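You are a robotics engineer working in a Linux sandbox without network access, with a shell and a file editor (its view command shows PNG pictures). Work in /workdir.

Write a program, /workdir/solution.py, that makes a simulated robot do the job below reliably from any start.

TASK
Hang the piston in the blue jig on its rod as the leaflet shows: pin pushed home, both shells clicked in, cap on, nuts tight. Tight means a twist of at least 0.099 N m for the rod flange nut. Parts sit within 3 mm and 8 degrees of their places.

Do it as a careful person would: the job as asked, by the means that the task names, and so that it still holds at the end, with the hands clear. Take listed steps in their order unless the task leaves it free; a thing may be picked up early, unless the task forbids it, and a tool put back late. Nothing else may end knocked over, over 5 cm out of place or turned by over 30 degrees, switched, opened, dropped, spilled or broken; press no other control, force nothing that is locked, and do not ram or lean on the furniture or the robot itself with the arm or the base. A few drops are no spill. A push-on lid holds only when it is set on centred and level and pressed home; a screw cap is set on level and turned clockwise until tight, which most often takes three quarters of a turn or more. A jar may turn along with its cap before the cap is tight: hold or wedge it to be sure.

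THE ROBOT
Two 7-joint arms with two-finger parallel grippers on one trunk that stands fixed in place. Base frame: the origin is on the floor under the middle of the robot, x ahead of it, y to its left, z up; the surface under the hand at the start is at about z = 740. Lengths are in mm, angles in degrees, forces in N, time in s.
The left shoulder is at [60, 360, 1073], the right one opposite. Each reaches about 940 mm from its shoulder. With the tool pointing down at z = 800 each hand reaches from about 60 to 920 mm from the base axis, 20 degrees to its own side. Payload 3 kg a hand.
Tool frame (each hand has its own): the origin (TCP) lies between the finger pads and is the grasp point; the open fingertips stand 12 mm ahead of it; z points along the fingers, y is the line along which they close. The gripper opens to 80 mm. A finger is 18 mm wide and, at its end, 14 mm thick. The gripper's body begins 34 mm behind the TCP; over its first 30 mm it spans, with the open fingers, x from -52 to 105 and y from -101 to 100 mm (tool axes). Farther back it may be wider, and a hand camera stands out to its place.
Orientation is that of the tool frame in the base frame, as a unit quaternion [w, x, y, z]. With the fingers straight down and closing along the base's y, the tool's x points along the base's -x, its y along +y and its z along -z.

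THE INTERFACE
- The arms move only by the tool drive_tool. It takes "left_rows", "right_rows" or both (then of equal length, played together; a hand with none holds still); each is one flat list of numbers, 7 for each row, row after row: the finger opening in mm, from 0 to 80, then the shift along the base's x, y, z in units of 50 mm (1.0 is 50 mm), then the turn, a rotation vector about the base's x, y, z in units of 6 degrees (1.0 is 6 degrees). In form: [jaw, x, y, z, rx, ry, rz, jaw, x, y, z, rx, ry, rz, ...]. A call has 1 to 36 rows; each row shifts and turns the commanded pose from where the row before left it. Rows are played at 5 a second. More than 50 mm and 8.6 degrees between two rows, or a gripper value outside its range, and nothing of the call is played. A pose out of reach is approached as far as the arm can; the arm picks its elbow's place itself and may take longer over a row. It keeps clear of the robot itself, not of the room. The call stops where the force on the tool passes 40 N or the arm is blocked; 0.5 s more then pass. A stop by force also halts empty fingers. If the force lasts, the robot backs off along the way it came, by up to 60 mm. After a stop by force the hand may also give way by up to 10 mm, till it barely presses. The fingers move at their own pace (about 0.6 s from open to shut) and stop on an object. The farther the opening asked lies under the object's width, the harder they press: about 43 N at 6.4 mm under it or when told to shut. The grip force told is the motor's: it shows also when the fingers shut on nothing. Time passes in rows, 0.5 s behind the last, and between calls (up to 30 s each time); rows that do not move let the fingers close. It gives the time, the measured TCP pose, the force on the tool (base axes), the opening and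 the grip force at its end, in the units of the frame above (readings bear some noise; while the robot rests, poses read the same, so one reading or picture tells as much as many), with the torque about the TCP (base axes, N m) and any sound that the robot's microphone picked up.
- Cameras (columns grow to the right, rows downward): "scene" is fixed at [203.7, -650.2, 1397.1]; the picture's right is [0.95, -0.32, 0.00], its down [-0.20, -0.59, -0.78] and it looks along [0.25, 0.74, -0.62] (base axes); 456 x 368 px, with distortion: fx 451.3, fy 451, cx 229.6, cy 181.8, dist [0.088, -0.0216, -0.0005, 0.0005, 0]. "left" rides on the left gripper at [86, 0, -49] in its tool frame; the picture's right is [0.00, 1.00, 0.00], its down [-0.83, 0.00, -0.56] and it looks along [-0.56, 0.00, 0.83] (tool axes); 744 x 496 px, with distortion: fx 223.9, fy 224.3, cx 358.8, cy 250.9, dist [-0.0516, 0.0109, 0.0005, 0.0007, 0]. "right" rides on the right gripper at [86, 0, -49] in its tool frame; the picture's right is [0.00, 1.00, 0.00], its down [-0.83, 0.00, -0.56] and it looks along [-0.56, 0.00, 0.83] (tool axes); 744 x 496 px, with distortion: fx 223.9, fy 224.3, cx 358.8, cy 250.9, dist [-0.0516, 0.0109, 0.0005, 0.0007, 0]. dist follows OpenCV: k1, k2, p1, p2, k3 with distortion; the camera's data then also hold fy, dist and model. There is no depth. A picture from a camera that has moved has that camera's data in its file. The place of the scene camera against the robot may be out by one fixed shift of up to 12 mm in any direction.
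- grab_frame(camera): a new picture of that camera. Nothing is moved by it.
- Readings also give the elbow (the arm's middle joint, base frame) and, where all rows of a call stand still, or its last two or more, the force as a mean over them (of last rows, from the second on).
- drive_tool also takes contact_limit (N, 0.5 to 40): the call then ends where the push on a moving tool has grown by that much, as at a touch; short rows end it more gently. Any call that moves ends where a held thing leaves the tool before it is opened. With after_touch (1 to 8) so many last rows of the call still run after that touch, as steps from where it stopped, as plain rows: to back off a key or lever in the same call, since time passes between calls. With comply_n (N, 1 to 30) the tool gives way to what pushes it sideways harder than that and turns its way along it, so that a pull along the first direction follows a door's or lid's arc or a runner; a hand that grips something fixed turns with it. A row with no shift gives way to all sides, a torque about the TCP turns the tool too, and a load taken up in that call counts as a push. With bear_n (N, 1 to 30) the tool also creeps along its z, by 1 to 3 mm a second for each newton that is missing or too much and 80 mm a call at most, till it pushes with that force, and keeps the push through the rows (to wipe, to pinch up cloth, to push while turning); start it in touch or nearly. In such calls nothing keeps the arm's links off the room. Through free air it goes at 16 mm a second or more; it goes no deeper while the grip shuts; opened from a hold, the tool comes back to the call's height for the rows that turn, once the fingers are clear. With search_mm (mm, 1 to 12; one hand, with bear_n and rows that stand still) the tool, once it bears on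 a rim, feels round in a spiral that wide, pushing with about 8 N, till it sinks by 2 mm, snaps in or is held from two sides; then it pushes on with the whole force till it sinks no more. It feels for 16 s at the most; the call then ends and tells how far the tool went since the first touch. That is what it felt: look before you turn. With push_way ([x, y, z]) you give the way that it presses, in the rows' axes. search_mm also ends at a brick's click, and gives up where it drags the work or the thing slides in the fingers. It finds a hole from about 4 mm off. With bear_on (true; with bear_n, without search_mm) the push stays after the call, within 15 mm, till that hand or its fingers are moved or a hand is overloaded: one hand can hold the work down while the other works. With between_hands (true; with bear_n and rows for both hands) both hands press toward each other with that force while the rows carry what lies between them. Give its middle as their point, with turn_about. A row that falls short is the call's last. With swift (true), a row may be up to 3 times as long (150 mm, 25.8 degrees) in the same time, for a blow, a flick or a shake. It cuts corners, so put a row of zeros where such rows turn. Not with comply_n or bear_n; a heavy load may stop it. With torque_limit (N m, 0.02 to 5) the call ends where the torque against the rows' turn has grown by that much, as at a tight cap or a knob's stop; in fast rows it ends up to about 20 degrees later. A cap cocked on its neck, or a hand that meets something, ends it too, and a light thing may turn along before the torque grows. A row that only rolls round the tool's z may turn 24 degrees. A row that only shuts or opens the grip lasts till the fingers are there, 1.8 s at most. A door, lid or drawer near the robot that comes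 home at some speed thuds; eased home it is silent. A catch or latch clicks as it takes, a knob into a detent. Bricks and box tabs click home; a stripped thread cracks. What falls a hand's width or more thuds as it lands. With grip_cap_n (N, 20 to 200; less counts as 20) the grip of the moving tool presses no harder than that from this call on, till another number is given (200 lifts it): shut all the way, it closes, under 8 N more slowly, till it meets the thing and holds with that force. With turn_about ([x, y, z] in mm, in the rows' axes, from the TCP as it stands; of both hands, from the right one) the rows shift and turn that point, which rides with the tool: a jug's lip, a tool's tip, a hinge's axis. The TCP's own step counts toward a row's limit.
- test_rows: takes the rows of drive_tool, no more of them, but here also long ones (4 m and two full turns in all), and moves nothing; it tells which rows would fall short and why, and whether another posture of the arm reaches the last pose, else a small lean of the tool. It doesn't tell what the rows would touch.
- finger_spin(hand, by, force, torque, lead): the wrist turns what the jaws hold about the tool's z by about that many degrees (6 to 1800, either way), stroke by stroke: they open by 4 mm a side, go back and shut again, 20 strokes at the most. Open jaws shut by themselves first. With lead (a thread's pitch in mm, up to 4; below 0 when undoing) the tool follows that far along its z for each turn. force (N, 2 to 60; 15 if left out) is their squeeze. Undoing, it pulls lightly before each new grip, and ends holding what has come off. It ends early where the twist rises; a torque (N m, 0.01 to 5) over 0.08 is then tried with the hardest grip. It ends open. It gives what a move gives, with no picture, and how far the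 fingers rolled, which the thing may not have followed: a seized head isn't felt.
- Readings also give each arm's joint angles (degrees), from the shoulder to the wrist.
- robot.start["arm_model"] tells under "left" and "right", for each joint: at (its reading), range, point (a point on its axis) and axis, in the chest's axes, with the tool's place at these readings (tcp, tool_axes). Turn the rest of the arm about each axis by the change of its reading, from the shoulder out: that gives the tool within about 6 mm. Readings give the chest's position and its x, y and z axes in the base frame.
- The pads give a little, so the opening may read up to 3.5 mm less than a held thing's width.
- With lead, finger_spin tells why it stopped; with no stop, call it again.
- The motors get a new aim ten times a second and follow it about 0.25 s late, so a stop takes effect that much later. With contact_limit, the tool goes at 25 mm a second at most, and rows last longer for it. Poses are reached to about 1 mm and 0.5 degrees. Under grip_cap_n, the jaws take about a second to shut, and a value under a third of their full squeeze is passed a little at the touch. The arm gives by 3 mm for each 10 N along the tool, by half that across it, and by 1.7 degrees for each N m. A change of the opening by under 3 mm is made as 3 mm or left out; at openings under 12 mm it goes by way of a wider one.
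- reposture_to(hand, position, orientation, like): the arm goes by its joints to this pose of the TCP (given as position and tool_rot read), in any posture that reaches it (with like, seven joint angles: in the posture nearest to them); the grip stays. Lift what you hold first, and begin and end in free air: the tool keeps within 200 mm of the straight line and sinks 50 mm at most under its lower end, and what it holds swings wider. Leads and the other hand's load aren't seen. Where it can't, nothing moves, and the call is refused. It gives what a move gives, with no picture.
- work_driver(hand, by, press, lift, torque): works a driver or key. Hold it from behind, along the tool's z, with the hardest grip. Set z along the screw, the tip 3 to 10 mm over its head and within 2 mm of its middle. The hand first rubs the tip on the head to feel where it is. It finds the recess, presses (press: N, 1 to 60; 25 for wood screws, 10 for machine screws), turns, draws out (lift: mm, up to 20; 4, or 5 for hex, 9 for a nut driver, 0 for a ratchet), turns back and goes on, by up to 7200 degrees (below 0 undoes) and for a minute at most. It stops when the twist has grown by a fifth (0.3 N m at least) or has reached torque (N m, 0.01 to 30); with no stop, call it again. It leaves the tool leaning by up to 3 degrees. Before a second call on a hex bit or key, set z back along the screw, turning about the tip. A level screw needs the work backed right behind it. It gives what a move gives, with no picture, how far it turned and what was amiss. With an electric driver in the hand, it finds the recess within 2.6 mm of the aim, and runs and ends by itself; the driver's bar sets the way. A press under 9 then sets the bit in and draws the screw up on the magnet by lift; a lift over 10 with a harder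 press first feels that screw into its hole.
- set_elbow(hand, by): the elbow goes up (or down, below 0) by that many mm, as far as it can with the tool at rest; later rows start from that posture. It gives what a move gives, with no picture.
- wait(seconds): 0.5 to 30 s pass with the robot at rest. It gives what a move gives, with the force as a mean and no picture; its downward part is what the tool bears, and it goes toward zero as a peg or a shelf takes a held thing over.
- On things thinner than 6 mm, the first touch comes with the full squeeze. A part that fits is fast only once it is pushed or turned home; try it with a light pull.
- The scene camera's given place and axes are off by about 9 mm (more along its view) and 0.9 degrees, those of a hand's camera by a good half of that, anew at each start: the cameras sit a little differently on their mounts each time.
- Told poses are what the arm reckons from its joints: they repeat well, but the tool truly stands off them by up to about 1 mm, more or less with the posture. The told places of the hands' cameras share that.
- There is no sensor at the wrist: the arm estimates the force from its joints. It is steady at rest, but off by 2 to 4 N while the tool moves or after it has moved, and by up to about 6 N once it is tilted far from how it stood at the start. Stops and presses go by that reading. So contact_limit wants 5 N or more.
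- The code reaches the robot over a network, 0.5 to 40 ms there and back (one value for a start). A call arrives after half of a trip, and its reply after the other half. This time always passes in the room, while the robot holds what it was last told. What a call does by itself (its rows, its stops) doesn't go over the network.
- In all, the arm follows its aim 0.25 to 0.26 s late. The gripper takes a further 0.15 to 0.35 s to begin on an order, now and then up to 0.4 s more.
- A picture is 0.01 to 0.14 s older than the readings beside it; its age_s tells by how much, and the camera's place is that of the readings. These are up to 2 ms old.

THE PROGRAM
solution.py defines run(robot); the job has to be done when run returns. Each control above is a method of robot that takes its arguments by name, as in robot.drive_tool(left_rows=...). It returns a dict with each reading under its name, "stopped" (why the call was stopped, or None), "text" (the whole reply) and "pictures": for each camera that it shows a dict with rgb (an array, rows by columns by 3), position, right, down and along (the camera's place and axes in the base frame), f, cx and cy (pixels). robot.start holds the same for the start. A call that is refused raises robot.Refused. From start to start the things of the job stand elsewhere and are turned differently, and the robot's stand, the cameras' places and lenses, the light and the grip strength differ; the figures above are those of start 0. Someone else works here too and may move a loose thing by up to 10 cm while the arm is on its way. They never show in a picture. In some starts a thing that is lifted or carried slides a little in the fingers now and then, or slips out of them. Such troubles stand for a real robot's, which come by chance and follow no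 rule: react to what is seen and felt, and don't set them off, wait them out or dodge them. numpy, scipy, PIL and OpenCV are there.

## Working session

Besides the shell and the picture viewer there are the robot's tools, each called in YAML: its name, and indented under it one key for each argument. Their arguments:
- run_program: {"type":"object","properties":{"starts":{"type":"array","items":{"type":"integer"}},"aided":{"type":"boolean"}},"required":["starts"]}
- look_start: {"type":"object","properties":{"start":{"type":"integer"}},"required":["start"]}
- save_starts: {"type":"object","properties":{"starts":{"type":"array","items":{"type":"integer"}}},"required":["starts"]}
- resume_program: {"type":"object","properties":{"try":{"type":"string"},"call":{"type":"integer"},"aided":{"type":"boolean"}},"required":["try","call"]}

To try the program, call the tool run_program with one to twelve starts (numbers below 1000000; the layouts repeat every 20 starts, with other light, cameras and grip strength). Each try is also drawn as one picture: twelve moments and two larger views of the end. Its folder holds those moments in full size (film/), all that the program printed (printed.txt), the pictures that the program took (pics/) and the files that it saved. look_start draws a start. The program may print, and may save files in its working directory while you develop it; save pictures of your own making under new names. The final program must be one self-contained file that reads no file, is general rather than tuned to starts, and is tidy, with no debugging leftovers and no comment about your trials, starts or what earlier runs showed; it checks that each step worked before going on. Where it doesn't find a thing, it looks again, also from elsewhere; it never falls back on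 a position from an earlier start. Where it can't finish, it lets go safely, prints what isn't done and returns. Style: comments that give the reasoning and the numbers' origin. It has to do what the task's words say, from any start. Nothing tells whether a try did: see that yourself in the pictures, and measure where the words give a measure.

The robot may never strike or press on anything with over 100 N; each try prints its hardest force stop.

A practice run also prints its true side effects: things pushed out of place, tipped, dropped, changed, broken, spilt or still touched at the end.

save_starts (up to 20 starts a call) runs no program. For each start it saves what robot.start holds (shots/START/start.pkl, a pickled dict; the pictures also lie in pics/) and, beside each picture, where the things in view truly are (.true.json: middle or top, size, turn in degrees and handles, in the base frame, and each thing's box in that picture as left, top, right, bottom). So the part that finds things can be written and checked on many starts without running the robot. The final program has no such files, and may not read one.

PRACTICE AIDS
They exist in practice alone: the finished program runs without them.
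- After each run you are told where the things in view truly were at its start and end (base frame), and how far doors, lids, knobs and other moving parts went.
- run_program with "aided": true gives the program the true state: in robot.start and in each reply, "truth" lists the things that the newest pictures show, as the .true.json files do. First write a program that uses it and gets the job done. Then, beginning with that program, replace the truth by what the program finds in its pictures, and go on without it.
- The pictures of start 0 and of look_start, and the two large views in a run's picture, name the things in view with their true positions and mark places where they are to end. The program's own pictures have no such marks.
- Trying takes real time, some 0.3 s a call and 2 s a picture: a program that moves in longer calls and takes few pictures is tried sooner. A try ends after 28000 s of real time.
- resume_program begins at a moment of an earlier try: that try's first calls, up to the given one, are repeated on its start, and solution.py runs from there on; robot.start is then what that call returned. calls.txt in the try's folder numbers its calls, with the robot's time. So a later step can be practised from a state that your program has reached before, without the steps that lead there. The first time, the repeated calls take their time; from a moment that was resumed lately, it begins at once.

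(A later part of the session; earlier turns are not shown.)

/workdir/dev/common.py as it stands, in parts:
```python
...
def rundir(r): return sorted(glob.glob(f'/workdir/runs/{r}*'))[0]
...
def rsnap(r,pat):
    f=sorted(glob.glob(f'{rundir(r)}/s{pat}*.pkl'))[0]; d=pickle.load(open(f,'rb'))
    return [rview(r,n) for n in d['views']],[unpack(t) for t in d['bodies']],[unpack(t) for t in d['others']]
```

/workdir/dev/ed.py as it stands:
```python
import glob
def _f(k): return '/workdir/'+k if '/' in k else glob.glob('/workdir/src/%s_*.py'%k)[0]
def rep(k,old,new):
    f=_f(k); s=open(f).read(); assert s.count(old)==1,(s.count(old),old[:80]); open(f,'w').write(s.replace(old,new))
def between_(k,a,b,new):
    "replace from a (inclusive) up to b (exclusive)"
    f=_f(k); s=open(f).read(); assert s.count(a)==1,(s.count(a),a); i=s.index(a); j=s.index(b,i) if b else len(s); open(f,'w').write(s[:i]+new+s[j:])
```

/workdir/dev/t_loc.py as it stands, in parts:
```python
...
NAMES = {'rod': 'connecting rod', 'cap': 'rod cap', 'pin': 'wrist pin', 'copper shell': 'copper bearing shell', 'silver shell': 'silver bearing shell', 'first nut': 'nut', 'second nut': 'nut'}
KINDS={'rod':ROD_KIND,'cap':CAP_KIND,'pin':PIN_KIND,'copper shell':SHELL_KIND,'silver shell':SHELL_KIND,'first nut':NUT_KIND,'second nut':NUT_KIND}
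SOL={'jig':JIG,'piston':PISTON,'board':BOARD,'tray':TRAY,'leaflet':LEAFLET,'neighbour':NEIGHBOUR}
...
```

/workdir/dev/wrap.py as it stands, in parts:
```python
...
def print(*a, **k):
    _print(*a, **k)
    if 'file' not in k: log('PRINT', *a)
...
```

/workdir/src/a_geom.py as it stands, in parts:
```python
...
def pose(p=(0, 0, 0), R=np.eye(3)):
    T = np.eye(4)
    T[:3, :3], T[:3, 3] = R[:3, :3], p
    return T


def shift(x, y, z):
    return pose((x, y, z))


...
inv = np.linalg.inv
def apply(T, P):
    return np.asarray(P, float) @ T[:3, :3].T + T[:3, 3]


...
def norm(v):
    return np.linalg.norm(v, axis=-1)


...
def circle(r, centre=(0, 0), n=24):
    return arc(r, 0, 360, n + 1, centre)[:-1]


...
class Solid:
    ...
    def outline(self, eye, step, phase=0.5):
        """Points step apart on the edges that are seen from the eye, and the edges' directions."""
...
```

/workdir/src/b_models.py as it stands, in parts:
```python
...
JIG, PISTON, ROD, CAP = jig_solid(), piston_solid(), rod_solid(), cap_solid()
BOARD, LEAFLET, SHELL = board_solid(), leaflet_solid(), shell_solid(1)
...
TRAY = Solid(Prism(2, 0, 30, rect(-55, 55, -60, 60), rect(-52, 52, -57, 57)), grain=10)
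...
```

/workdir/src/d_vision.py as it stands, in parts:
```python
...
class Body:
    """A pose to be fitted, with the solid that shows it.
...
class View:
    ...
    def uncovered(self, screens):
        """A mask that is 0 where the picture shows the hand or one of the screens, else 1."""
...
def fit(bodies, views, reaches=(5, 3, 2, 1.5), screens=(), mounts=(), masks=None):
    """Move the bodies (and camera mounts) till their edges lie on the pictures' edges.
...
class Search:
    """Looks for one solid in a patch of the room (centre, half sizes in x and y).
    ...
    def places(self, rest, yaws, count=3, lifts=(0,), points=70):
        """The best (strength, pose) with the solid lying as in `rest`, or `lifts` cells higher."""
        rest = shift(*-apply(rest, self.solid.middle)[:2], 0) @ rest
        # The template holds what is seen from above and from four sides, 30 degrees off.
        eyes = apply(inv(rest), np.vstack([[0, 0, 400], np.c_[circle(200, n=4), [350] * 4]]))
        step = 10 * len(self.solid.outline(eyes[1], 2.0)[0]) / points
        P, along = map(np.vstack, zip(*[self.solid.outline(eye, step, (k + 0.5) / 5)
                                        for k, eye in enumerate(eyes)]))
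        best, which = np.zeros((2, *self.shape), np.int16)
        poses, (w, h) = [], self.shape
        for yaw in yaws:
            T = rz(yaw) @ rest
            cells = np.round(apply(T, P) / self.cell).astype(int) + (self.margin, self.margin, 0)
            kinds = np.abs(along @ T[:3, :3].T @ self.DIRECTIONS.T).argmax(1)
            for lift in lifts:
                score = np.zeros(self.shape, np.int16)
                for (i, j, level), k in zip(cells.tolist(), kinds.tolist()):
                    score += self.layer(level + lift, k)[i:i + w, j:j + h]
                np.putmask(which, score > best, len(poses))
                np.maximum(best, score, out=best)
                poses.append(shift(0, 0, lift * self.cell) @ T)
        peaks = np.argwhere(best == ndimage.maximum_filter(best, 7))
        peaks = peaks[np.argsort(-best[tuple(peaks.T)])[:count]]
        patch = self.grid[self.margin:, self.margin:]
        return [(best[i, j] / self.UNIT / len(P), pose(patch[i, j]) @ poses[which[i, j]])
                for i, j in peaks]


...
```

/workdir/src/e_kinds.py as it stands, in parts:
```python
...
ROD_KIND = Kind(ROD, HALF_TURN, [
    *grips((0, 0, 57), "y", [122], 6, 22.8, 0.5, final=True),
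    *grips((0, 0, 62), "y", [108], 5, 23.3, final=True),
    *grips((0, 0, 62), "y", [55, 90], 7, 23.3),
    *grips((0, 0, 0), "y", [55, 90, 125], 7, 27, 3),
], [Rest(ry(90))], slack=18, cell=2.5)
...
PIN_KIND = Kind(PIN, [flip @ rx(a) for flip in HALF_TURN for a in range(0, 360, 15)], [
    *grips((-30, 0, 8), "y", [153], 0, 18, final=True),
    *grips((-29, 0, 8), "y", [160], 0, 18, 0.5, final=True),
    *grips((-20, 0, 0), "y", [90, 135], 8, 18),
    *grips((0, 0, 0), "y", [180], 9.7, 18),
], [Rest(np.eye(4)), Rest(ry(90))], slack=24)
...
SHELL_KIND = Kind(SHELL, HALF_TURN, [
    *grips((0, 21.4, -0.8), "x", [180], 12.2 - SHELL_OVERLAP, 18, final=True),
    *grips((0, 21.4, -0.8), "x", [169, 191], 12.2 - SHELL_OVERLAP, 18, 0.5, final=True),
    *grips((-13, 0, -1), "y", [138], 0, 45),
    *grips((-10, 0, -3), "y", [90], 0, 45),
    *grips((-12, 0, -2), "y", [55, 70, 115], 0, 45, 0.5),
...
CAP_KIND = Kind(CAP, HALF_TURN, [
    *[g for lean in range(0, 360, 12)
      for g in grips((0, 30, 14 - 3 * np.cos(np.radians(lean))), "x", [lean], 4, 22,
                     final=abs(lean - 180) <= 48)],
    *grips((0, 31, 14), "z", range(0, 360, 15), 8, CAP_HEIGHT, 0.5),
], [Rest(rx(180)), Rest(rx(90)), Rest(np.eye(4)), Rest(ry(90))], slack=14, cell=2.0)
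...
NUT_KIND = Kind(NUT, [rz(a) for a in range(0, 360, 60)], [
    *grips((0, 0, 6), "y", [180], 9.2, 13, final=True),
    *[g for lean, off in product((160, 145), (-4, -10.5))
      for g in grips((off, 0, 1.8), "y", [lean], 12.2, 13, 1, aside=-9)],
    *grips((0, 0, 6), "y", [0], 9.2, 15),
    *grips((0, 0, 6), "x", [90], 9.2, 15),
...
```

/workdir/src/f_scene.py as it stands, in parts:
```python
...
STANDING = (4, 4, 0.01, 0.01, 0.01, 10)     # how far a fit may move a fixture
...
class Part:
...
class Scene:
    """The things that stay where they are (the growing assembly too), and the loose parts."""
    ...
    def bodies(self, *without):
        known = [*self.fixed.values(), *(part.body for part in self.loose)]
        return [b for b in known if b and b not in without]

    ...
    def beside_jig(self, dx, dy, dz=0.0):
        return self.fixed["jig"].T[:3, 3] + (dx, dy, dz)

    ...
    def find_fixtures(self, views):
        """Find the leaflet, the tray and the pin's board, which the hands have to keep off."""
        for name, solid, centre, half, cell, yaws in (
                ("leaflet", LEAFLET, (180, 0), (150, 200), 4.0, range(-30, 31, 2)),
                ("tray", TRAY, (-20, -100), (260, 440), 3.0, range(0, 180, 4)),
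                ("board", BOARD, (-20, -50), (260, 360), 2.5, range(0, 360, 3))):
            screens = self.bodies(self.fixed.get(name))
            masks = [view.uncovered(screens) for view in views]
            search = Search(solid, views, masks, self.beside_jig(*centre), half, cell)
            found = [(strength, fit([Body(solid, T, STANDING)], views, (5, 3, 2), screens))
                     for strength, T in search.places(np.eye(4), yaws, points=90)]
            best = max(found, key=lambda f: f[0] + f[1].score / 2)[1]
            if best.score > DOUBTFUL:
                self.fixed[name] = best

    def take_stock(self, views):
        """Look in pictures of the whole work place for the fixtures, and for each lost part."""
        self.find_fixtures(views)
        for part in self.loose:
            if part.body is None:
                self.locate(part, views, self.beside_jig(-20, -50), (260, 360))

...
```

run_program:
  starts: [49,52,54,56,63,57,60,61]
  aided: true

```text
start 49: the program ran to its end; ended at 838 s after 570 calls; force stops 0; side effects: none; picture: runs/038_start49/film.png
truly, at the start (base frame, mm): short connecting rod middle [598.0, 123.0, 751.0], turned 166.0 degrees; short wrist pin middle [617.0, -122.0, 757.0], turned -93.0 degrees; rod cap middle [501.0, -24.0, 754.0], turned 2.0 degrees; copper bearing shell middle [697.0, -161.0, 749.0], turned 159.0 degrees; silver bearing shell middle [446.0, -138.0, 749.0], turned 51.0 degrees; rod flange nut middle [455.0, -1.0, 746.0], turned -5.0 degrees; rod flange nut middle [381.0, -27.0, 746.0], turned -49.0 degrees; shell board middle [615.0, -162.0, 751.0], turned 177.0 degrees; new piston middle [600.0, 0.0, 779.0], turned -180.0 degrees; scrap tray middle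 [630.0, -430.0, 755.0], turned -90.0 degrees
truly, at the end (base frame, mm): short connecting rod middle [601.0, 0.0, 851.0], turned 0.0 degrees; short wrist pin middle [601.0, 0.0, 783.0], turned 90.0 degrees; rod cap middle [600.0, 0.0, 909.0], turned -180.0 degrees; copper bearing shell middle [601.0, 0.0, 884.0], turned 180.0 degrees; rod flange nut middle [455.0, -1.0, 746.0], turned -5.0 degrees; rod flange nut middle [388.0, 167.0, 746.0], turned 45.0 degrees; pump cover middle [450.0, -695.0, 755.0], turned -90.0 degrees; hex key middle [450.0, -835.0, 788.0], turned -90.0 degrees; wear plate middle [450.0, -545.0, 743.0], turned -90.0 degrees; key block middle [450.0, -835.0, 760.0], turned -90.0 degrees; cover screw middle [562.0, -830.0, 766.0], turned -90.0 degrees; gear block middle [590.0, -795.0, 755.0], turned -90.0 degrees; new gear middle [615.0, -823.0, 783.0], turned -90.0 degrees
Setback: the cap slipped out of the fingers
Setback: the first nut slipped out of the fingers
Setback: the pictures of the first nut disagree
Setback: the fingers missed the first nut
Setback: the pictures of the first nut disagree
Setback: the pictures of the first nut disagree
Setback: the fingers missed the first nut
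Not done: tighten the first nut; turn the piston square again; tighten the second nut; turn the piston square again
calls 570 views 105 time 838 cpu 212

start 52: the program ran to its end; ended at 1019 s after 483 calls; force stops 0; side effects: none; picture: runs/038_start52/film.png
truly, at the start (base frame, mm): short connecting rod middle [465.0, 39.0, 751.0], turned -172.0 degrees; short wrist pin middle [532.0, -267.0, 757.0], turned -91.0 degrees; rod cap middle [534.0, 141.0, 754.0], turned -3.0 degrees; copper bearing shell middle [488.0, -373.0, 754.0], turned -148.0 degrees; silver bearing shell middle [613.0, -177.0, 749.0], turned 99.0 degrees; rod flange nut middle [739.0, -375.0, 746.0], turned 9.0 degrees; rod flange nut middle [422.0, -90.0, 746.0], turned -164.0 degrees; shell board middle [531.0, -307.0, 751.0], turned 179.0 degrees; new piston middle [600.0, -100.0, 779.0], turned -180.0 degrees; leaflet middle [825.0, -46.0, 873.0], turned -97.0 degrees; scrap tray middle [630.0, -530.0, 755.0], turned -90.0 degrees
truly, at the end (base frame, mm): short connecting rod middle [599.0, -100.0, 851.0], turned 1.0 degrees; short wrist pin middle [600.0, -100.0, 783.0], turned 91.0 degrees; rod cap middle [600.0, -99.0, 909.0], turned 0.0 degrees; copper bearing shell middle [599.0, -100.0, 884.0], turned 0.0 degrees; silver bearing shell middle [600.0, -99.0, 906.0], turned 1.0 degrees; rod flange nut middle [599.0, -70.0, 929.0], turned 22.0 degrees; rod flange nut middle [600.0, -130.0, 929.0], turned 22.0 degrees; wear plate middle [450.0, -645.0, 743.0], turned -90.0 degrees; pump cover middle [450.0, -795.0, 755.0], turned -90.0 degrees; hex key middle [450.0, -935.0, 788.0], turned -90.0 degrees; key block middle [450.0, -935.0,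 760.0], turned -90.0 degrees; cover screw middle [562.0, -860.0, 766.0], turned -90.0 degrees; scrap tray middle [630.0, -530.0, 755.0], turned -90.0 degrees; new gear middle [615.0, -867.0, 783.0], turned -90.0 degrees; cover screw middle [562.0, -930.0, 766.0], turned -90.0 degrees; gear block middle [590.0, -895.0, 755.0], turned -90.0 degrees
Done: pin home, both shells clicked in, cap on, both nuts tight.
calls 483 views 80 time 1019 cpu 173

start 54: the program ran to its end; ended at 1427 s after 849 calls; force stops 1, the hardest at 40 N; side effects: none; picture: runs/038_start54/film.png
truly, at the start (base frame, mm): short connecting rod middle [501.0, 200.0, 751.0], turned -154.0 degrees; short wrist pin middle [433.0, -150.0, 757.0], turned -81.0 degrees; rod cap middle [585.0, 95.0, 754.0], turned 100.0 degrees; copper bearing shell middle [352.0, -26.0, 749.0], turned 176.0 degrees; silver bearing shell middle [595.0, -18.0, 749.0], turned -6.0 degrees; rod flange nut middle [568.0, -124.0, 746.0], turned -69.0 degrees; rod flange nut middle [500.0, -73.0, 746.0], turned -171.0 degrees; scrap tray middle [530.0, -430.0, 755.0], turned -90.0 degrees; shell board middle [440.0, -189.0, 751.0], turned -171.0 degrees; leaflet middle [763.0, 74.0, 873.0], turned -92.0 degrees; new piston middle [500.0, 0.0, 779.0], turned -180.0 degrees; leaflet middle [799.0, -620.0, 873.0], turned -90.0 degrees
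truly, at the end (base frame, mm): short connecting rod middle [501.0, 0.0, 851.0], turned 1.0 degrees; short wrist pin middle [501.0, 0.0, 783.0], turned -90.0 degrees; rod cap middle [491.0, 211.0, 754.0], turned -20.0 degrees; copper bearing shell middle [501.0, 0.0, 884.0], turned 2.0 degrees; silver bearing shell middle [609.0, -35.0, 751.0], turned -69.0 degrees; rod flange nut middle [631.0, -180.0, 746.0], turned -69.0 degrees; rod flange nut middle [541.0, -114.0, 746.0], turned -170.0 degrees; pump cover middle [350.0, -695.0, 755.0], turned -90.0 degrees; hex key middle [350.0, -835.0, 788.0], turned -90.0 degrees; wear plate middle [350.0, -545.0, 743.0], turned -90.0 degrees; cover screw middle [462.0, -760.0, 766.0], turned -90.0 degrees; key block middle [350.0, -835.0, 760.0], turned -90.0 degrees; new gear middle [515.0, -767.0, 783.0], turned -90.0 degrees; cover screw middle [462.0, -830.0, 766.0], turned -90.0 degrees; gear block middle [490.0, -795.0, 755.0], turned -90.0 degrees; new gear middle [515.0, -823.0, 783.0], turned -90.0 degrees
Setback: the silver shell is no longer where it was seen
Setback: the silver shell is no longer where it was seen
Setback: the silver shell was not found
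Setback: the silver shell was not found
Setback: the left arm was stopped (stopped in row 3 (left hand): the force on the tool passed its limit at 40 N (th)
Setback: the silver shell is no longer where it was seen
Setback: the silver shell was not found
Setback: there is no room to take the silver shell
Setback: there is no room to take the silver shell
Not done: click the silver shell into the cap; put the cap on; tighten the first nut; turn the piston square again; tighten the second nut; turn the piston square again
calls 849 views 180 time 1427 cpu 545

start 56: the program ran to its end; ended at 1215 s after 631 calls; force stops 0; side effects: none; picture: runs/038_start56/film.png
truly, at the start (base frame, mm): short connecting rod middle [408.0, 92.0, 751.0], turned -170.0 degrees; short wrist pin middle [525.0, -227.0, 757.0], turned -103.0 degrees; rod cap middle [586.0, -24.0, 754.0], turned -10.0 degrees; copper bearing shell middle [355.0, -158.0, 749.0], turned -141.0 degrees; silver bearing shell middle [356.0, -5.0, 749.0], turned 133.0 degrees; rod flange nut middle [281.0, -220.0, 746.0], turned -15.0 degrees; rod flange nut middle [382.0, -95.0, 746.0], turned -172.0 degrees; shell board middle [516.0, -266.0, 751.0], turned 167.0 degrees; new piston middle [500.0, -100.0, 779.0], turned -180.0 degrees; leaflet middle [777.0, -94.0, 873.0], turned -75.0 degrees; scrap tray middle [530.0, -530.0, 755.0], turned -90.0 degrees
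truly, at the end (base frame, mm): short connecting rod middle [500.0, -100.0, 851.0], turned 1.0 degrees; short wrist pin middle [500.0, -100.0, 783.0], turned 90.0 degrees; rod cap middle [500.0, -100.0, 909.0], turned -179.0 degrees; rod flange nut middle [499.0, -70.0, 929.0], turned 82.0 degrees; rod flange nut middle [500.0, -130.0, 929.0], turned 143.0 degrees; wear plate middle [350.0, -645.0, 743.0], turned -90.0 degrees; pump cover middle [350.0, -795.0, 755.0], turned -90.0 degrees; hex key middle [350.0, -935.0, 788.0], turned -90.0 degrees; cover screw middle [462.0, -860.0, 766.0], turned -90.0 degrees; scrap tray middle [530.0, -530.0, 755.0], turned -90.0 degrees; key block middle [350.0, -935.0, 760.0], turned -90.0 degrees; new gear middle [515.0, -867.0, 783.0], turned -90.0 degrees; gear block middle [490.0, -895.0, 755.0], turned -90.0 degrees; cover screw middle [462.0, -930.0, 766.0], turned -90.0 degrees; new gear middle [515.0, -923.0, 783.0], turned -90.0 degrees; rusty gear middle [601.0, -860.0, 757.0], turned -90.0 degrees
Setback: the fingers missed the silver shell
Done: pin home, both shells clicked in, cap on, both nuts tight.
calls 631 views 105 time 1215 cpu 201

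start 63: the program ran to its end; ended at 1119 s after 537 calls; force stops 0; side effects: none; picture: runs/038_start63/film.png
truly, at the start (base frame, mm): short connecting rod middle [484.0, 82.0, 751.0], turned 173.0 degrees; short wrist pin middle [487.0, -193.0, 757.0], turned -89.0 degrees; rod cap middle [691.0, 184.0, 754.0], turned 141.0 degrees; copper bearing shell middle [380.0, -230.0, 749.0], turned 49.0 degrees; silver bearing shell middle [449.0, -66.0, 749.0], turned 43.0 degrees; rod flange nut middle [566.0, -146.0, 746.0], turned 52.0 degrees; rod flange nut middle [620.0, -97.0, 746.0], turned -13.0 degrees; shell board middle [488.0, -233.0, 751.0], turned -179.0 degrees; new piston middle [550.0, -50.0, 779.0], turned -180.0 degrees; leaflet middle [807.0, -99.0, 873.0], turned -97.0 degrees; scrap tray middle [580.0, -480.0, 755.0], turned -90.0 degrees
truly, at the end (base frame, mm): short connecting rod middle [549.0, -50.0, 851.0], turned 0.0 degrees; short wrist pin middle [550.0, -50.0, 783.0], turned -90.0 degrees; rod cap middle [549.0, -50.0, 909.0], turned -180.0 degrees; copper bearing shell middle [549.0, -50.0, 883.0], turned -1.0 degrees; rod flange nut middle [549.0, -80.0, 929.0], turned 22.0 degrees; rod flange nut middle [550.0, -20.0, 929.0], turned 24.0 degrees; pump cover middle [400.0, -745.0, 755.0], turned -90.0 degrees; wear plate middle [400.0, -595.0, 743.0], turned -90.0 degrees; hex key middle [400.0, -885.0, 788.0], turned -90.0 degrees; key block middle [400.0, -885.0, 760.0], turned -90.0 degrees; cover screw middle [512.0, -810.0, 766.0], turned -90.0 degrees; new gear middle [565.0, -817.0, 783.0], turned -90.0 degrees; cover screw middle [512.0, -880.0, 766.0], turned -90.0 degrees; gear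 block middle [540.0, -845.0, 755.0], turned -90.0 degrees; new gear middle [565.0, -873.0, 783.0], turned -90.0 degrees; scrap tray middle [580.0, -480.0, 755.0], turned -90.0 degrees
Done: pin home, both shells clicked in, cap on, both nuts tight.
calls 537 views 88 time 1119 cpu 209

start 57: the program ran to its end; ended at 1098 s after 631 calls; force stops 0; side effects: none; picture: runs/038_start57/film.png
truly, at the start (base frame, mm): short connecting rod middle [538.0, 194.0, 751.0], turned -176.0 degrees; short wrist pin middle [745.0, -99.0, 757.0], turned -122.0 degrees; rod cap middle [744.0, 191.0, 754.0], turned 156.0 degrees; copper bearing shell middle [769.0, 3.0, 749.0], turned -23.0 degrees; silver bearing shell middle [592.0, -75.0, 749.0], turned -18.0 degrees; rod flange nut middle [470.0, 39.0, 746.0], turned 28.0 degrees; rod flange nut middle [616.0, 125.0, 746.0], turned 76.0 degrees; shell board middle [724.0, -133.0, 751.0], turned 148.0 degrees; new piston middle [650.0, 50.0, 779.0], turned -180.0 degrees; scrap tray middle [680.0, -380.0, 755.0], turned -90.0 degrees
truly, at the end (base frame, mm): short connecting rod middle [651.0, 50.0, 851.0], turned 0.0 degrees; short wrist pin middle [651.0, 50.0, 783.0], turned -90.0 degrees; rod cap middle [672.0, 227.0, 754.0], turned -151.0 degrees; copper bearing shell middle [769.0, 3.0, 749.0], turned -23.0 degrees; silver bearing shell middle [592.0, -75.0, 749.0], turned -18.0 degrees; rod flange nut middle [470.0, 39.0, 746.0], turned 28.0 degrees; rod flange nut middle [616.0, 125.0, 746.0], turned 76.0 degrees; hex key middle [500.0, -785.0, 788.0], turned -90.0 degrees; pump cover middle [500.0, -645.0, 755.0], turned -90.0 degrees; key block middle [500.0, -785.0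, 760.0], turned -90.0 degrees; wear plate middle [500.0, -495.0, 743.0], turned -90.0 degrees; cover screw middle [612.0, -710.0, 766.0], turned -90.0 degrees; cover screw middle [612.0, -780.0, 766.0], turned -90.0 degrees; gear block middle [640.0, -745.0, 755.0], turned -90.0 degrees; new gear middle [665.0, -717.0, 783.0], turned -90.0 degrees; new gear middle [665.0, -773.0, 783.0], turned -90.0 degrees
Setback: the copper shell was not found
Setback: the copper shell was not found
Setback: the copper shell was not found
Setback: the copper shell was not found
Setback: the copper shell was not found
Setback: the copper shell was not found
Not done: click the copper shell into the rod; click the silver shell into the cap; put the cap on; tighten the first nut; turn the piston square again; tighten the second nut; turn the piston square again
calls 631 views 149 time 1098 cpu 484

start 60: the program ran to its end; ended at 1547 s after 852 calls; force stops 0; side effects: none; picture: runs/038_start60/film.png
truly, at the start (base frame, mm): short connecting rod middle [406.0, 174.0, 751.0], turned -149.0 degrees; short wrist pin middle [614.0, -113.0, 757.0], turned -96.0 degrees; rod cap middle [593.0, 78.0, 754.0], turned -42.0 degrees; copper bearing shell middle [570.0, -300.0, 749.0], turned 143.0 degrees; silver bearing shell middle [342.0, 44.0, 749.0], turned 119.0 degrees; rod flange nut middle [326.0, -141.0, 746.0], turned -169.0 degrees; rod flange nut middle [453.0, -159.0, 746.0], turned -152.0 degrees; shell board middle [610.0, -153.0, 751.0], turned 174.0 degrees; scrap tray middle [530.0, -430.0, 755.0], turned -90.0 degrees; new piston middle [500.0, 0.0, 779.0], turned -180.0 degrees; leaflet middle [798.0, 22.0, 873.0], turned -82.0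 degrees
truly, at the end (base frame, mm): short connecting rod middle [500.0, 0.0, 851.0], turned 0.0 degrees; rod cap middle [500.0, 0.0, 909.0], turned 0.0 degrees; copper bearing shell middle [500.0, 0.0, 884.0], turned 1.0 degrees; rod flange nut middle [499.0, 30.0, 929.0], turned -99.0 degrees; rod flange nut middle [500.0, -30.0, 929.0], turned 140.0 degrees; pump cover middle [350.0, -695.0, 755.0], turned -90.0 degrees; hex key middle [350.0, -835.0, 788.0], turned -90.0 degrees; wear plate middle [350.0, -545.0, 743.0], turned -90.0 degrees; cover screw middle [462.0, -760.0, 766.0], turned -90.0 degrees; key block middle [350.0, -835.0, 760.0], turned -90.0 degrees; new gear middle [515.0, -767.0, 783.0], turned -90.0 degrees; cover screw middle [462.0, -830.0, 766.0], turned -90.0 degrees; gear block middle [490.0, -795.0, 755.0], turned -90.0 degrees; new gear middle [515.0, -823.0, 783.0], turned -90.0 degrees; rusty gear middle [601.0, -760.0, 757.0], turned -90.0 degrees; scrap tray middle [530.0, -430.0, 755.0], turned -90.0 degrees
Setback: the rod slipped out of the fingers
Setback: the rod would not go in
Setback: the pin is no longer where it was seen
Setback: the cap slipped out of the fingers
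Setback: the fingers missed the cap
Setback: the fingers missed the cap
Setback: the fingers missed the cap
Done: pin home, both shells clicked in, cap on, both nuts tight.
calls 852 views 133 time 1547 cpu 251

start 61: the program ran to its end; ended at 1138 s after 558 calls; force stops 0; side effects: none; picture: runs/038_start61/film.png
truly, at the start (base frame, mm): short connecting rod middle [677.0, 221.0, 751.0], turned -164.0 degrees; short wrist pin middle [656.0, -84.0, 757.0], turned -95.0 degrees; rod cap middle [517.0, -42.0, 754.0], turned -2.0 degrees; copper bearing shell middle [526.0, -141.0, 749.0], turned 108.0 degrees; silver bearing shell middle [473.0, -197.0, 749.0], turned 134.0 degrees; rod flange nut middle [453.0, 111.0, 746.0], turned -67.0 degrees; rod flange nut middle [785.0, -118.0, 746.0], turned -13.0 degrees; scrap tray middle [680.0, -380.0, 755.0], turned -90.0 degrees; wear plate middle [500.0, -495.0, 743.0], turned -90.0 degrees; shell board middle [652.0, -124.0, 751.0], turned 175.0 degrees; new piston middle [650.0, 50.0, 779.0], turned -180.0 degrees; pump cover middle [500.0, -645.0, 755.0], turned -90.0 degrees
truly, at the end (base frame, mm): short connecting rod middle [650.0, 50.0, 851.0], turned 0.0 degrees; short wrist pin middle [650.0, 50.0, 783.0], turned 88.0 degrees; rod cap middle [650.0, 50.0, 909.0], turned -180.0 degrees; copper bearing shell middle [650.0, 50.0, 884.0], turned 180.0 degrees; silver bearing shell middle [650.0, 50.0, 906.0], turned 179.0 degrees; rod flange nut middle [650.0, 20.0, 929.0], turned -96.0 degrees; rod flange nut middle [650.0, 80.0, 929.0], turned 22.0 degrees; hex key middle [500.0, -785.0, 788.0], turned -90.0 degrees; pump cover middle [500.0, -645.0, 755.0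], turned -90.0 degrees; key block middle [500.0, -785.0, 760.0], turned -90.0 degrees; wear plate middle [500.0, -495.0, 743.0], turned -90.0 degrees; cover screw middle [612.0, -710.0, 766.0], turned -90.0 degrees; cover screw middle [612.0, -780.0, 766.0], turned -90.0 degrees; gear block middle [640.0, -745.0, 755.0], turned -90.0 degrees; new gear middle [665.0, -717.0, 783.0], turned -90.0 degrees; new gear middle [665.0, -773.0, 783.0], turned -90.0 degrees
Setback: the copper shell slipped out of the fingers
Setback: the copper shell slipped out of the fingers
Done: pin home, both shells clicked in, cap on, both nuts tight.
calls 558 views 93 time 1138 cpu 183
```

```bash
cd /workdir; grep -n "locate.*(260, 360)\|fixtures\|calibrate" runs/038_start57/log.txt | cut -c1-200 | head -14; echo; grep -n "locate.*(260, 360)\|fixtures\|calibrate" runs/037_start57/log.txt | cut -c1-200 | head -10; W=160 python3 dev/l.py 038_start57 "=== fit_copper" "not found"
```

```text
43: calibrate True jig [650.6, 50.6, 740.0] piston [650.6, 50.4, 782.8] 0.73 0.52 mounts [array([ 1.5,  3.6,  0.5,  0.2,  0.3, -0.1]), array([-0.6, -3.3, -1.8, -0.2, -0.1, -0. ])] 
44: fixtures [('leaflet', '[776.0, 49.4, 740.0]', 0.0), ('tray', '[680.1, -377.2, 740.0]', 0.64), ('board', '[724.2, -132.0, 740.0]', 0.59)] (cpu 16s)
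45: locate rod half (260, 360): [538.5, 193.8, 751.0] up [-1.0, 0.0, 0.0] score 0.64  TRUE-est [-0.5, 0.2, 0.0] tilt 90 yaw -176.0 (cpu 7s)
46: locate cap half (260, 360): [744.1, 191.1, 754.0] up [-0.0, 0.0, -1.0] score 0.52  TRUE-est [-0.1, -0.1, -0.0] tilt 0 yaw 156.0 (cpu 10s)
47: locate pin half (260, 360): [745.6, -98.2, 757.0] up [-0.0, 0.0, 1.0] score 0.45  TRUE-est [-0.6, -0.8, 0.0] tilt 90 yaw -122.0 (cpu 10s)
48: locate copper shell half (260, 360): NONE TRUE-est [138.4, 2.4, 9.0] tilt 90 yaw -23.0 (cpu 31s)
49: locate silver shell half (260, 360): [592.5, -74.0, 749.0] up [-1.0, -0.0, -0.0] score 0.56  TRUE-est [-0.5, -1.0, 0.0] tilt 90 yaw -18.0 (cpu 10s)
50: locate first nut half (260, 360): [616.4, 125.8, 746.0] up [0.0, -0.0, 1.0] score 0.44  TRUE-est [-0.4, -0.8, 0.0] tilt 0 yaw 76.0 (cpu 13s)
51: locate second nut half (260, 360): [471.0, 39.3, 746.0] up [0.0, 0.0, 1.0] score 0.44  TRUE-est [-1.0, -0.3, 0.0] tilt 0 yaw 28.0 (cpu 15s)
280: fixtures [('leaflet', '[776.0, 49.4, 740.0]', 0.0), ('tray', '[680.2, -377.3, 740.0]', 0.65), ('board', '[725.4, -130.6, 740.0]', 0.6)] (cpu 11s)
281: locate copper shell half (260, 360): NONE TRUE-est [138.4, 2.4, 9.0] tilt 90 yaw -23.0 (cpu 26s)
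358: fixtures [('leaflet', '[776.0, 49.4, 740.0]', 0.0), ('tray', '[680.1, -377.4, 740.0]', 0.66), ('board', '[725.5, -130.7, 740.0]', 0.6)] (cpu 14s)
359: locate copper shell half (260, 360): NONE TRUE-est [138.4, 2.4, 9.0] tilt 90 yaw -23.0 (cpu 28s)
438: fixtures [('leaflet', '[776.0, 49.4, 740.0]', 0.0), ('tray', '[680.3, -377.2, 740.0]', 0.64), ('board', '[725.4, -130.9, 740.0]', 0.6)] (cpu 12s)

42: calibrate True jig [650.4, 50.7, 740.0] piston [650.5, 50.6, 782.8] 0.73 0.50 mounts [array([ 1.5,  3.7,  0.4,  0.3,  0.3, -0. ]), array([-0.7, -3.3, -1.8, -0.2, -0.1, -0. ])] 
43: fixtures [('leaflet', '[811.1, 52.4, 740.0]', 0.64), ('tray', '[679.9, -377.0, 740.0]', 0.64), ('board', '[723.8, -131.9, 740.0]', 0.59)] (cpu 26s)
44: locate rod half (260, 360): [538.4, 194.0, 751.0] up [-1.0, 0.0, 0.0] score 0.65  TRUE-est [-0.4, 0.0, 0.0] tilt 90 yaw -176.0 (cpu 8s)
45: locate cap half (260, 360): [744.0, 191.2, 754.0] up [-0.0, 0.0, -1.0] score 0.61  TRUE-est [-0.0, -0.2, -0.0] tilt 0 yaw 156.0 (cpu 34s)
46: locate pin half (260, 360): [745.2, -98.1, 757.0] up [-0.0, 0.0, 1.0] score 0.48  TRUE-est [-0.2, -0.9, 0.0] tilt 90 yaw -122.0 (cpu 16s)
47: locate copper shell half (260, 360): [768.4, 4.3, 749.0] up [-1.0, -0.0, -0.0] score 0.69  TRUE-est [0.6, -1.3, -0.0] tilt 90 yaw -23.0 (cpu 15s)
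48: locate silver shell half (260, 360): [592.1, -73.8, 749.0] up [-1.0, -0.0, -0.0] score 0.57  TRUE-est [-0.1, -1.2, 0.0] tilt 90 yaw -18.0 (cpu 15s)
49: locate first nut half (260, 360): [616.2, 126.0, 746.0] up [-0.0, 0.0, 1.0] score 0.46  TRUE-est [-0.2, -1.0, 0.0] tilt 0 yaw 76.0 (cpu 10s)
50: locate second nut half (260, 360): [470.8, 39.6, 746.0] up [-0.0, -0.0, 1.0] score 0.45  TRUE-est [-0.8, -0.6, 0.0] tilt 0 yaw 28.0 (cpu 9s)
=== fit_copper
 SURVEY
 fixtures [('leaflet','[776,49.4,740]',0.0),('tray','[680.2,-377.3,740]',0.65),('board','[725.4,-130.6,740]',0.6)]
 locate copper shell half (260,360): NONE err [138.4,2.4,9] tilt 90 yaw -23.0
 LOOK_AROUND
 locate copper shell half (60,60): NONE err [109.1,165.7,-1.4] tilt 90 yaw -23.0
 LOOK_AROUND
 locate copper shell half (60,60): NONE err [42.6,63.2,-7.9] tilt 90 yaw -23.0
 LOOK_AROUND
 locate copper shell half (60,60): NONE err [163.3,9.1,-7.3] tilt 90 yaw -23.0
PRINT Setback: the copper shell was not found
```

```bash
cd /workdir && cat > dev/t_fix.py <<'E'
__name__='x'; exec(open('/workdir/dev/t_loc.py').read())
r=sys.argv[1]; f=sorted(glob.glob(rundir(r)+'/s*_loc_rod.pkl'))[0]
vs,bs,os_=rsnap(r,f.split('/')[-1][1:-4])
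sc=Scene([]); sc.floor=740.
for b in os_:
    if b.name in ('jig','piston','neighbour'): b.solid=SOL[b.name]; sc.fixed[b.name]=b
for solid,rests,points in ((LEAFLET,[np.eye(4)],90),(TRAY,[np.eye(4)],90),(BOARD,[np.eye(4)],90),(JIG,[np.eye(4)],150),*[(k.solid,[x.T for x in k.rests]+k.tilts,70) for k in (ROD_KIND,CAP_KIND,PIN_KIND,SHELL_KIND,NUT_KIND)]):
    n=[]
    for rest in rests:
        rest = shift(*-apply(rest, solid.middle)[:2], 0) @ rest
        eyes = apply(inv(rest), np.vstack([[0, 0, 400], np.c_[circle(200, n=4), [350] * 4]]))
        step = 10 * len(solid.outline(eyes[1], 2.0)[0]) / points
        n.append([len(solid.outline(eye, step, (k + 0.5) / 5)[0]) for k, eye in enumerate(eyes)])
    print(n[0],np.sum(n,1).min(),np.sum(n,1).max())
screens=sc.bodies(); masks=[v.uncovered(screens) for v in vs]
s=Search(LEAFLET,vs,masks,sc.beside_jig(180,0),(150,200),4.0)
for st,T in s.places(np.eye(4),range(-30,31,2),points=90): b=fit([Body(LEAFLET,T,STANDING)],vs,(5,3,2),screens); print(st,T[:3,3],b.T[:3,3],b.score)
E
python3 dev/t_fix.py 038_start57; grep -h "fixtures" runs/038*/log.txt | cut -c1-60 | sort | uniq -c
```

```text
[8880, 24, 8880, 8880, 8880] 35544 35544
[17, 19, 18, 19, 18] 91 91
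[15, 20, 17, 16, 19] 87 87
[10, 31, 21, 32, 23] 117 117
[12, 12, 13, 14, 15] 57 80
[9, 14, 11, 14, 12] 55 293
[9, 14, 10, 14, 9] 56 94
[10, 14, 14, 11, 12] 52 94
[12, 13, 14, 16, 12] 53 90
0.009218714832320505 [709.64 220.41 740.  ] [709.15 220.72 740.  ] -0.02107357300456708
0.009218714832320505 [704.72  73.49 740.  ] [703.47  71.98 740.  ] -0.006206232463003808
0.009218714832320505 [817.82 -54.9  740.  ] [817.82 -55.47 740.  ] 0.17454852360181194
      7  fixtures [('leaflet', '[623.0, 2.0, 740.0]', 0.0), ('tray',
      1  fixtures [('leaflet', '[626.0, -97.6, 740.0]', 0.0), ('tray
      1  fixtures [('leaflet', '[626.0, 0.5, 740.0]', 0.0), ('tray',
      1  fixtures [('leaflet', '[674.0, -49.9, 740.0]', 0.0), ('tray
      1  fixtures [('leaflet', '[725.0, -100.3, 740.0]', 0.0), ('tra
      7  fixtures [('leaflet', '[776.0, 49.4, 740.0]', 0.0), ('tray'
      1  fixtures [('leaflet', '[779.0, 49.8, 740.0]', 0.0), ('tray'
      1  fixtures [('leaflet', '[808.2, 27.6, 740.0]', 0.35), ('tray
      1  fixtures [('leaflet', '[859.7, 24.5, 740.0]', 0.51), ('tray
```

```bash
cd /workdir && python3 - <<'E'
exec(open('/workdir/dev/ed.py').read())
rep('d','''        step = 10 * len(self.solid.outline(eyes[1], 2.0)[0]) / points
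''','''        step = sum(len(self.solid.outline(eye, 1.0)[0]) for eye in eyes) / points
''')
rep('f','''search.places(np.eye(4), yaws, points=90)''','''search.places(np.eye(4), yaws, points=150)''')
E
cat > dev/t_stock.py <<'E'
# t_stock.py RUNGLOB part(0/1) [fix]: take_stock on the first survey of each run, against the truth
__name__='x'; exec(open('/workdir/dev/t_loc.py').read())
for d in sorted(glob.glob('/workdir/runs/'+sys.argv[1]+'*'))[int(sys.argv[2])::2]:
  r=d.split('/')[-1]; f=sorted(glob.glob(d+'/s*_loc_rod.pkl'))
  if not f: continue
  vs,bs,os_=rsnap(r,f[0].split('/')[-1][1:-4])
  if len(vs)<10: continue
  parts=[Part(n,KINDS[n],{'copper shell':True,'silver shell':False}.get(n)) for n in ('rod','cap','pin','copper shell','silver shell','first nut','second nut')]
  sc=Scene(parts if len(sys.argv)<4 else []); sc.floor=740.
  for b in os_:
    if b.name in ('jig','piston','neighbour'): b.solid=SOL[b.name]; sc.fixed[b.name]=b
  sc.fixed['leaflet']=Body(LEAFLET, shift(125, 0, 0) @ pose(sc.fixed['jig'].T[:3, 3]))
  t=time.process_time(); sc.take_stock(vs); tr=[t for v in vs for t in v.truth]; out=[]
  for p in sc.loose:
    c=[np.array(t['centre']) for t in tr if t['name'].endswith(NAMES[p.name])]
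    e=min(norm(x-p.middle) for x in c) if p.body and c else -1
    out.append(p.name[:3]+(' NONE' if not p.body else ' %.2f'%p.body.score+('' if e<4 else ' ERR%.0f'%e)))
  print(r[:3]+r[9:],' '.join('%s %.2f'%(n[:2],sc.fixed[n].score) if n in sc.fixed else n+' NONE' for n in ('leaflet','tray','board')),'|',' '.join(out),'%.0fs'%(time.process_time()-t),flush=True)
E
export OMP_NUM_THREADS=1; (python3 dev/t_stock.py "03[678]" 0 f > /tmp/a.txt 2>&1 &  python3 dev/t_stock.py "03[678]" 1 f > /tmp/b.txt 2>&1; wait); cat /tmp/a.txt /tmp/b.txt
```

```text
03640 le 0.53 tr 0.61 bo 0.59 |  12s
03642 le 0.48 tr 0.51 bo 0.47 |  10s
03644 le 0.60 tr 0.58 bo 0.55 |  10s
03646 le 0.60 tr 0.58 bo 0.46 |  12s
03749 le 0.62 tr 0.65 bo 0.53 |  9s
03751 le 0.52 tr 0.49 bo 0.45 |  9s
03753 le 0.60 tr 0.53 bo 0.39 |  9s
03755 le 0.64 tr 0.60 bo 0.55 |  9s
03757 le 0.65 tr 0.62 bo 0.56 |  11s
03759 le 0.57 tr 0.49 bo 0.48 |  9s
03849 le 0.62 tr 0.63 bo 0.51 |  8s
03854 le 0.65 tr 0.54 bo 0.53 |  9s
03857 le 0.65 tr 0.61 bo 0.57 |  8s
03861 le 0.61 tr 0.60 bo 0.46 |  9s
03641 le 0.66 tr 0.58 bo 0.49 |  10s
03643 le 0.63 tr 0.58 bo 0.53 |  9s
03645 le 0.67 tr 0.64 bo 0.50 |  11s
03647 le 0.51 tr 0.62 bo 0.53 |  10s
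03750 le 0.56 tr 0.57 bo 0.46 |  10s
03752 le 0.58 tr 0.59 bo 0.55 |  10s
03756 le 0.62 tr 0.54 bo 0.48 |  10s
03758 le 0.61 tr 0.54 bo 0.52 |  9s
03852 le 0.58 tr 0.59 bo 0.54 |  9s
03856 le 0.57 tr 0.53 bo 0.47 |  9s
03860 le 0.65 tr 0.58 bo 0.57 |  8s
03863 le 0.53 tr 0.60 bo 0.47 |  9s
```

```bash
cd /workdir && W=170 python3 dev/l.py 038_start49 "=== fit_nut" "Not done" | grep -v "drive<8>" | head -70
```

```text
=== fit_nut
 APPROACH first nut to_go [12.9 23.9 34.9]
  locate first nut half (25,25): [380.3,-26.8,746] up [0,0,1] sc0.52 err [0.7,-0.2,0] tilt 0 yaw -49.0
 PICK first nut left grip 0 open 29 cost 11.5 [380.3,-26.8,755.2] tilt 0 yaw 163
  #425 l drive [380.7,-27.1,756] w 12.3
 CHOSE to fit the first nut: left #4 cost 3.1 [600.6,-29.5,941.3] tilt 0 yaw -60
 #429 l repos [451.2,-58.9,886.9] w 0.0 F [0.9,0,-2.3] stopped (left hand): the held thing left the tool; the commanded pose is now the measured one {'heard': 'thud'} SET
PRINT Setback: the first nut slipped out of the fingers
=== fit_nut
 LOOK_AROUND
 locate first nut half (150,150): [349.2,-207.2,746.4] up [0,1,0] sc0.36 err [105.8,206.2,-0.4] tilt 0 yaw -5.0
 APPROACH first nut to_go [12.9 23.9 34.9]
  locate first nut half (25,25): [360,-200.7,746.4] up [0,1,0] sc0.39 err [95,199.7,-0.4] tilt 0 yaw -5.0
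  locate first nut half (25,25): [348.1,-180.7,746.4] up [0,1,0] sc0.44 err [106.9,179.7,-0.4] tilt 0 yaw -5.0
  locate first nut half (25,25): [359.9,-176,746.4] up [0,1,0] sc0.36 err [95.1,175,-0.4] tilt 0 yaw -5.0
  locate first nut half (25,25): [348.2,-158,746.4] up [0,1,0] sc0.45 err [106.8,157,-0.4] tilt 0 yaw -5.0
PRINT Setback: the pictures of the first nut disagree
=== fit_nut
 APPROACH first nut to_go [12.9 23.9 34.9]
  locate first nut half (25,25): [347.7,-148.7,757.1] up [0,1,-0.05] sc0.42 LEAN err [107.3,147.7,-11.1] tilt 0 yaw -5.0
 PICK first nut left grip 16 open 31 cost 22.6 [337.6,-148.7,759.8] tilt 43 yaw 180
  #488 l drive [338.1,-148.5,760.3] w 0.0
PRINT Setback: the fingers missed the first nut
=== fit_nut
 APPROACH first nut to_go [12.9 23.9 34.9]
  locate first nut half (25,25): [359.8,-143.4,746.4] up [0,1,0] sc0.35 err [95.2,142.4,-0.4] tilt 0 yaw -5.0
  locate first nut half (25,25): [348.5,-124.6,746.4] up [0,1,0] sc0.45 err [106.5,123.6,-0.4] tilt 0 yaw -5.0
  locate first nut half (25,25): [360.2,-100.2,746.4] up [0,1,0] sc0.37 err [94.8,99.2,-0.4] tilt 0 yaw -5.0
  locate first nut half (25,25): [348.6,-96.1,746.4] up [0,1,0] sc0.43 err [106.4,95.1,-0.4] tilt 0 yaw -5.0
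PRINT Setback: the pictures of the first nut disagree
=== fit_nut
 APPROACH first nut to_go [12.9 23.9 34.9]
  locate first nut half (25,25): [360.1,-92.7,746.4] up [0,1,0] sc0.36 err [94.9,91.7,-0.4] tilt 0 yaw -5.0
  locate first nut half (25,25): [348.1,-92.1,746.4] up [0,1,0] sc0.42 err [106.9,91.1,-0.4] tilt 0 yaw -5.0
  locate first nut half (25,25): [357.7,-101,746.4] up [0,1,0] sc0.38 err [97.3,100,-0.4] tilt 0 yaw -5.0
  locate first nut half (25,25): [359,-100.9,746.4] up [0,1,0] sc0.36 err [96,99.9,-0.4] tilt 0 yaw -5.0
PRINT Setback: the pictures of the first nut disagree
=== fit_nut
 APPROACH first nut to_go [12.9 23.9 34.9]
  locate first nut half (25,25): [347.6,-91.1,746.4] up [0,1,0] sc0.42 err [107.4,90.1,-0.4] tilt 0 yaw -5.0
  locate first nut half (25,25): [357.1,-90.5,746.4] up [0,1,0] sc0.43 err [97.9,89.5,-0.4] tilt 0 yaw -5.0
  locate first nut half (25,25): [358.9,-90.6,746.4] up [0,1,0] sc0.35 err [96.1,89.6,-0.4] tilt 0 yaw -5.0
 PICK first nut right grip 20 open 31 cost 22.4 [360.4,-90.6,756.8] tilt 40 yaw -0
  #564 r drive [360.4,-91.2,756.4] w 0.0
PRINT Setback: the fingers missed the first nut
=== stand_back
PRINT Not done: tighten the first nut; turn the piston square again; tighten the second nut; turn the piston square again
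```

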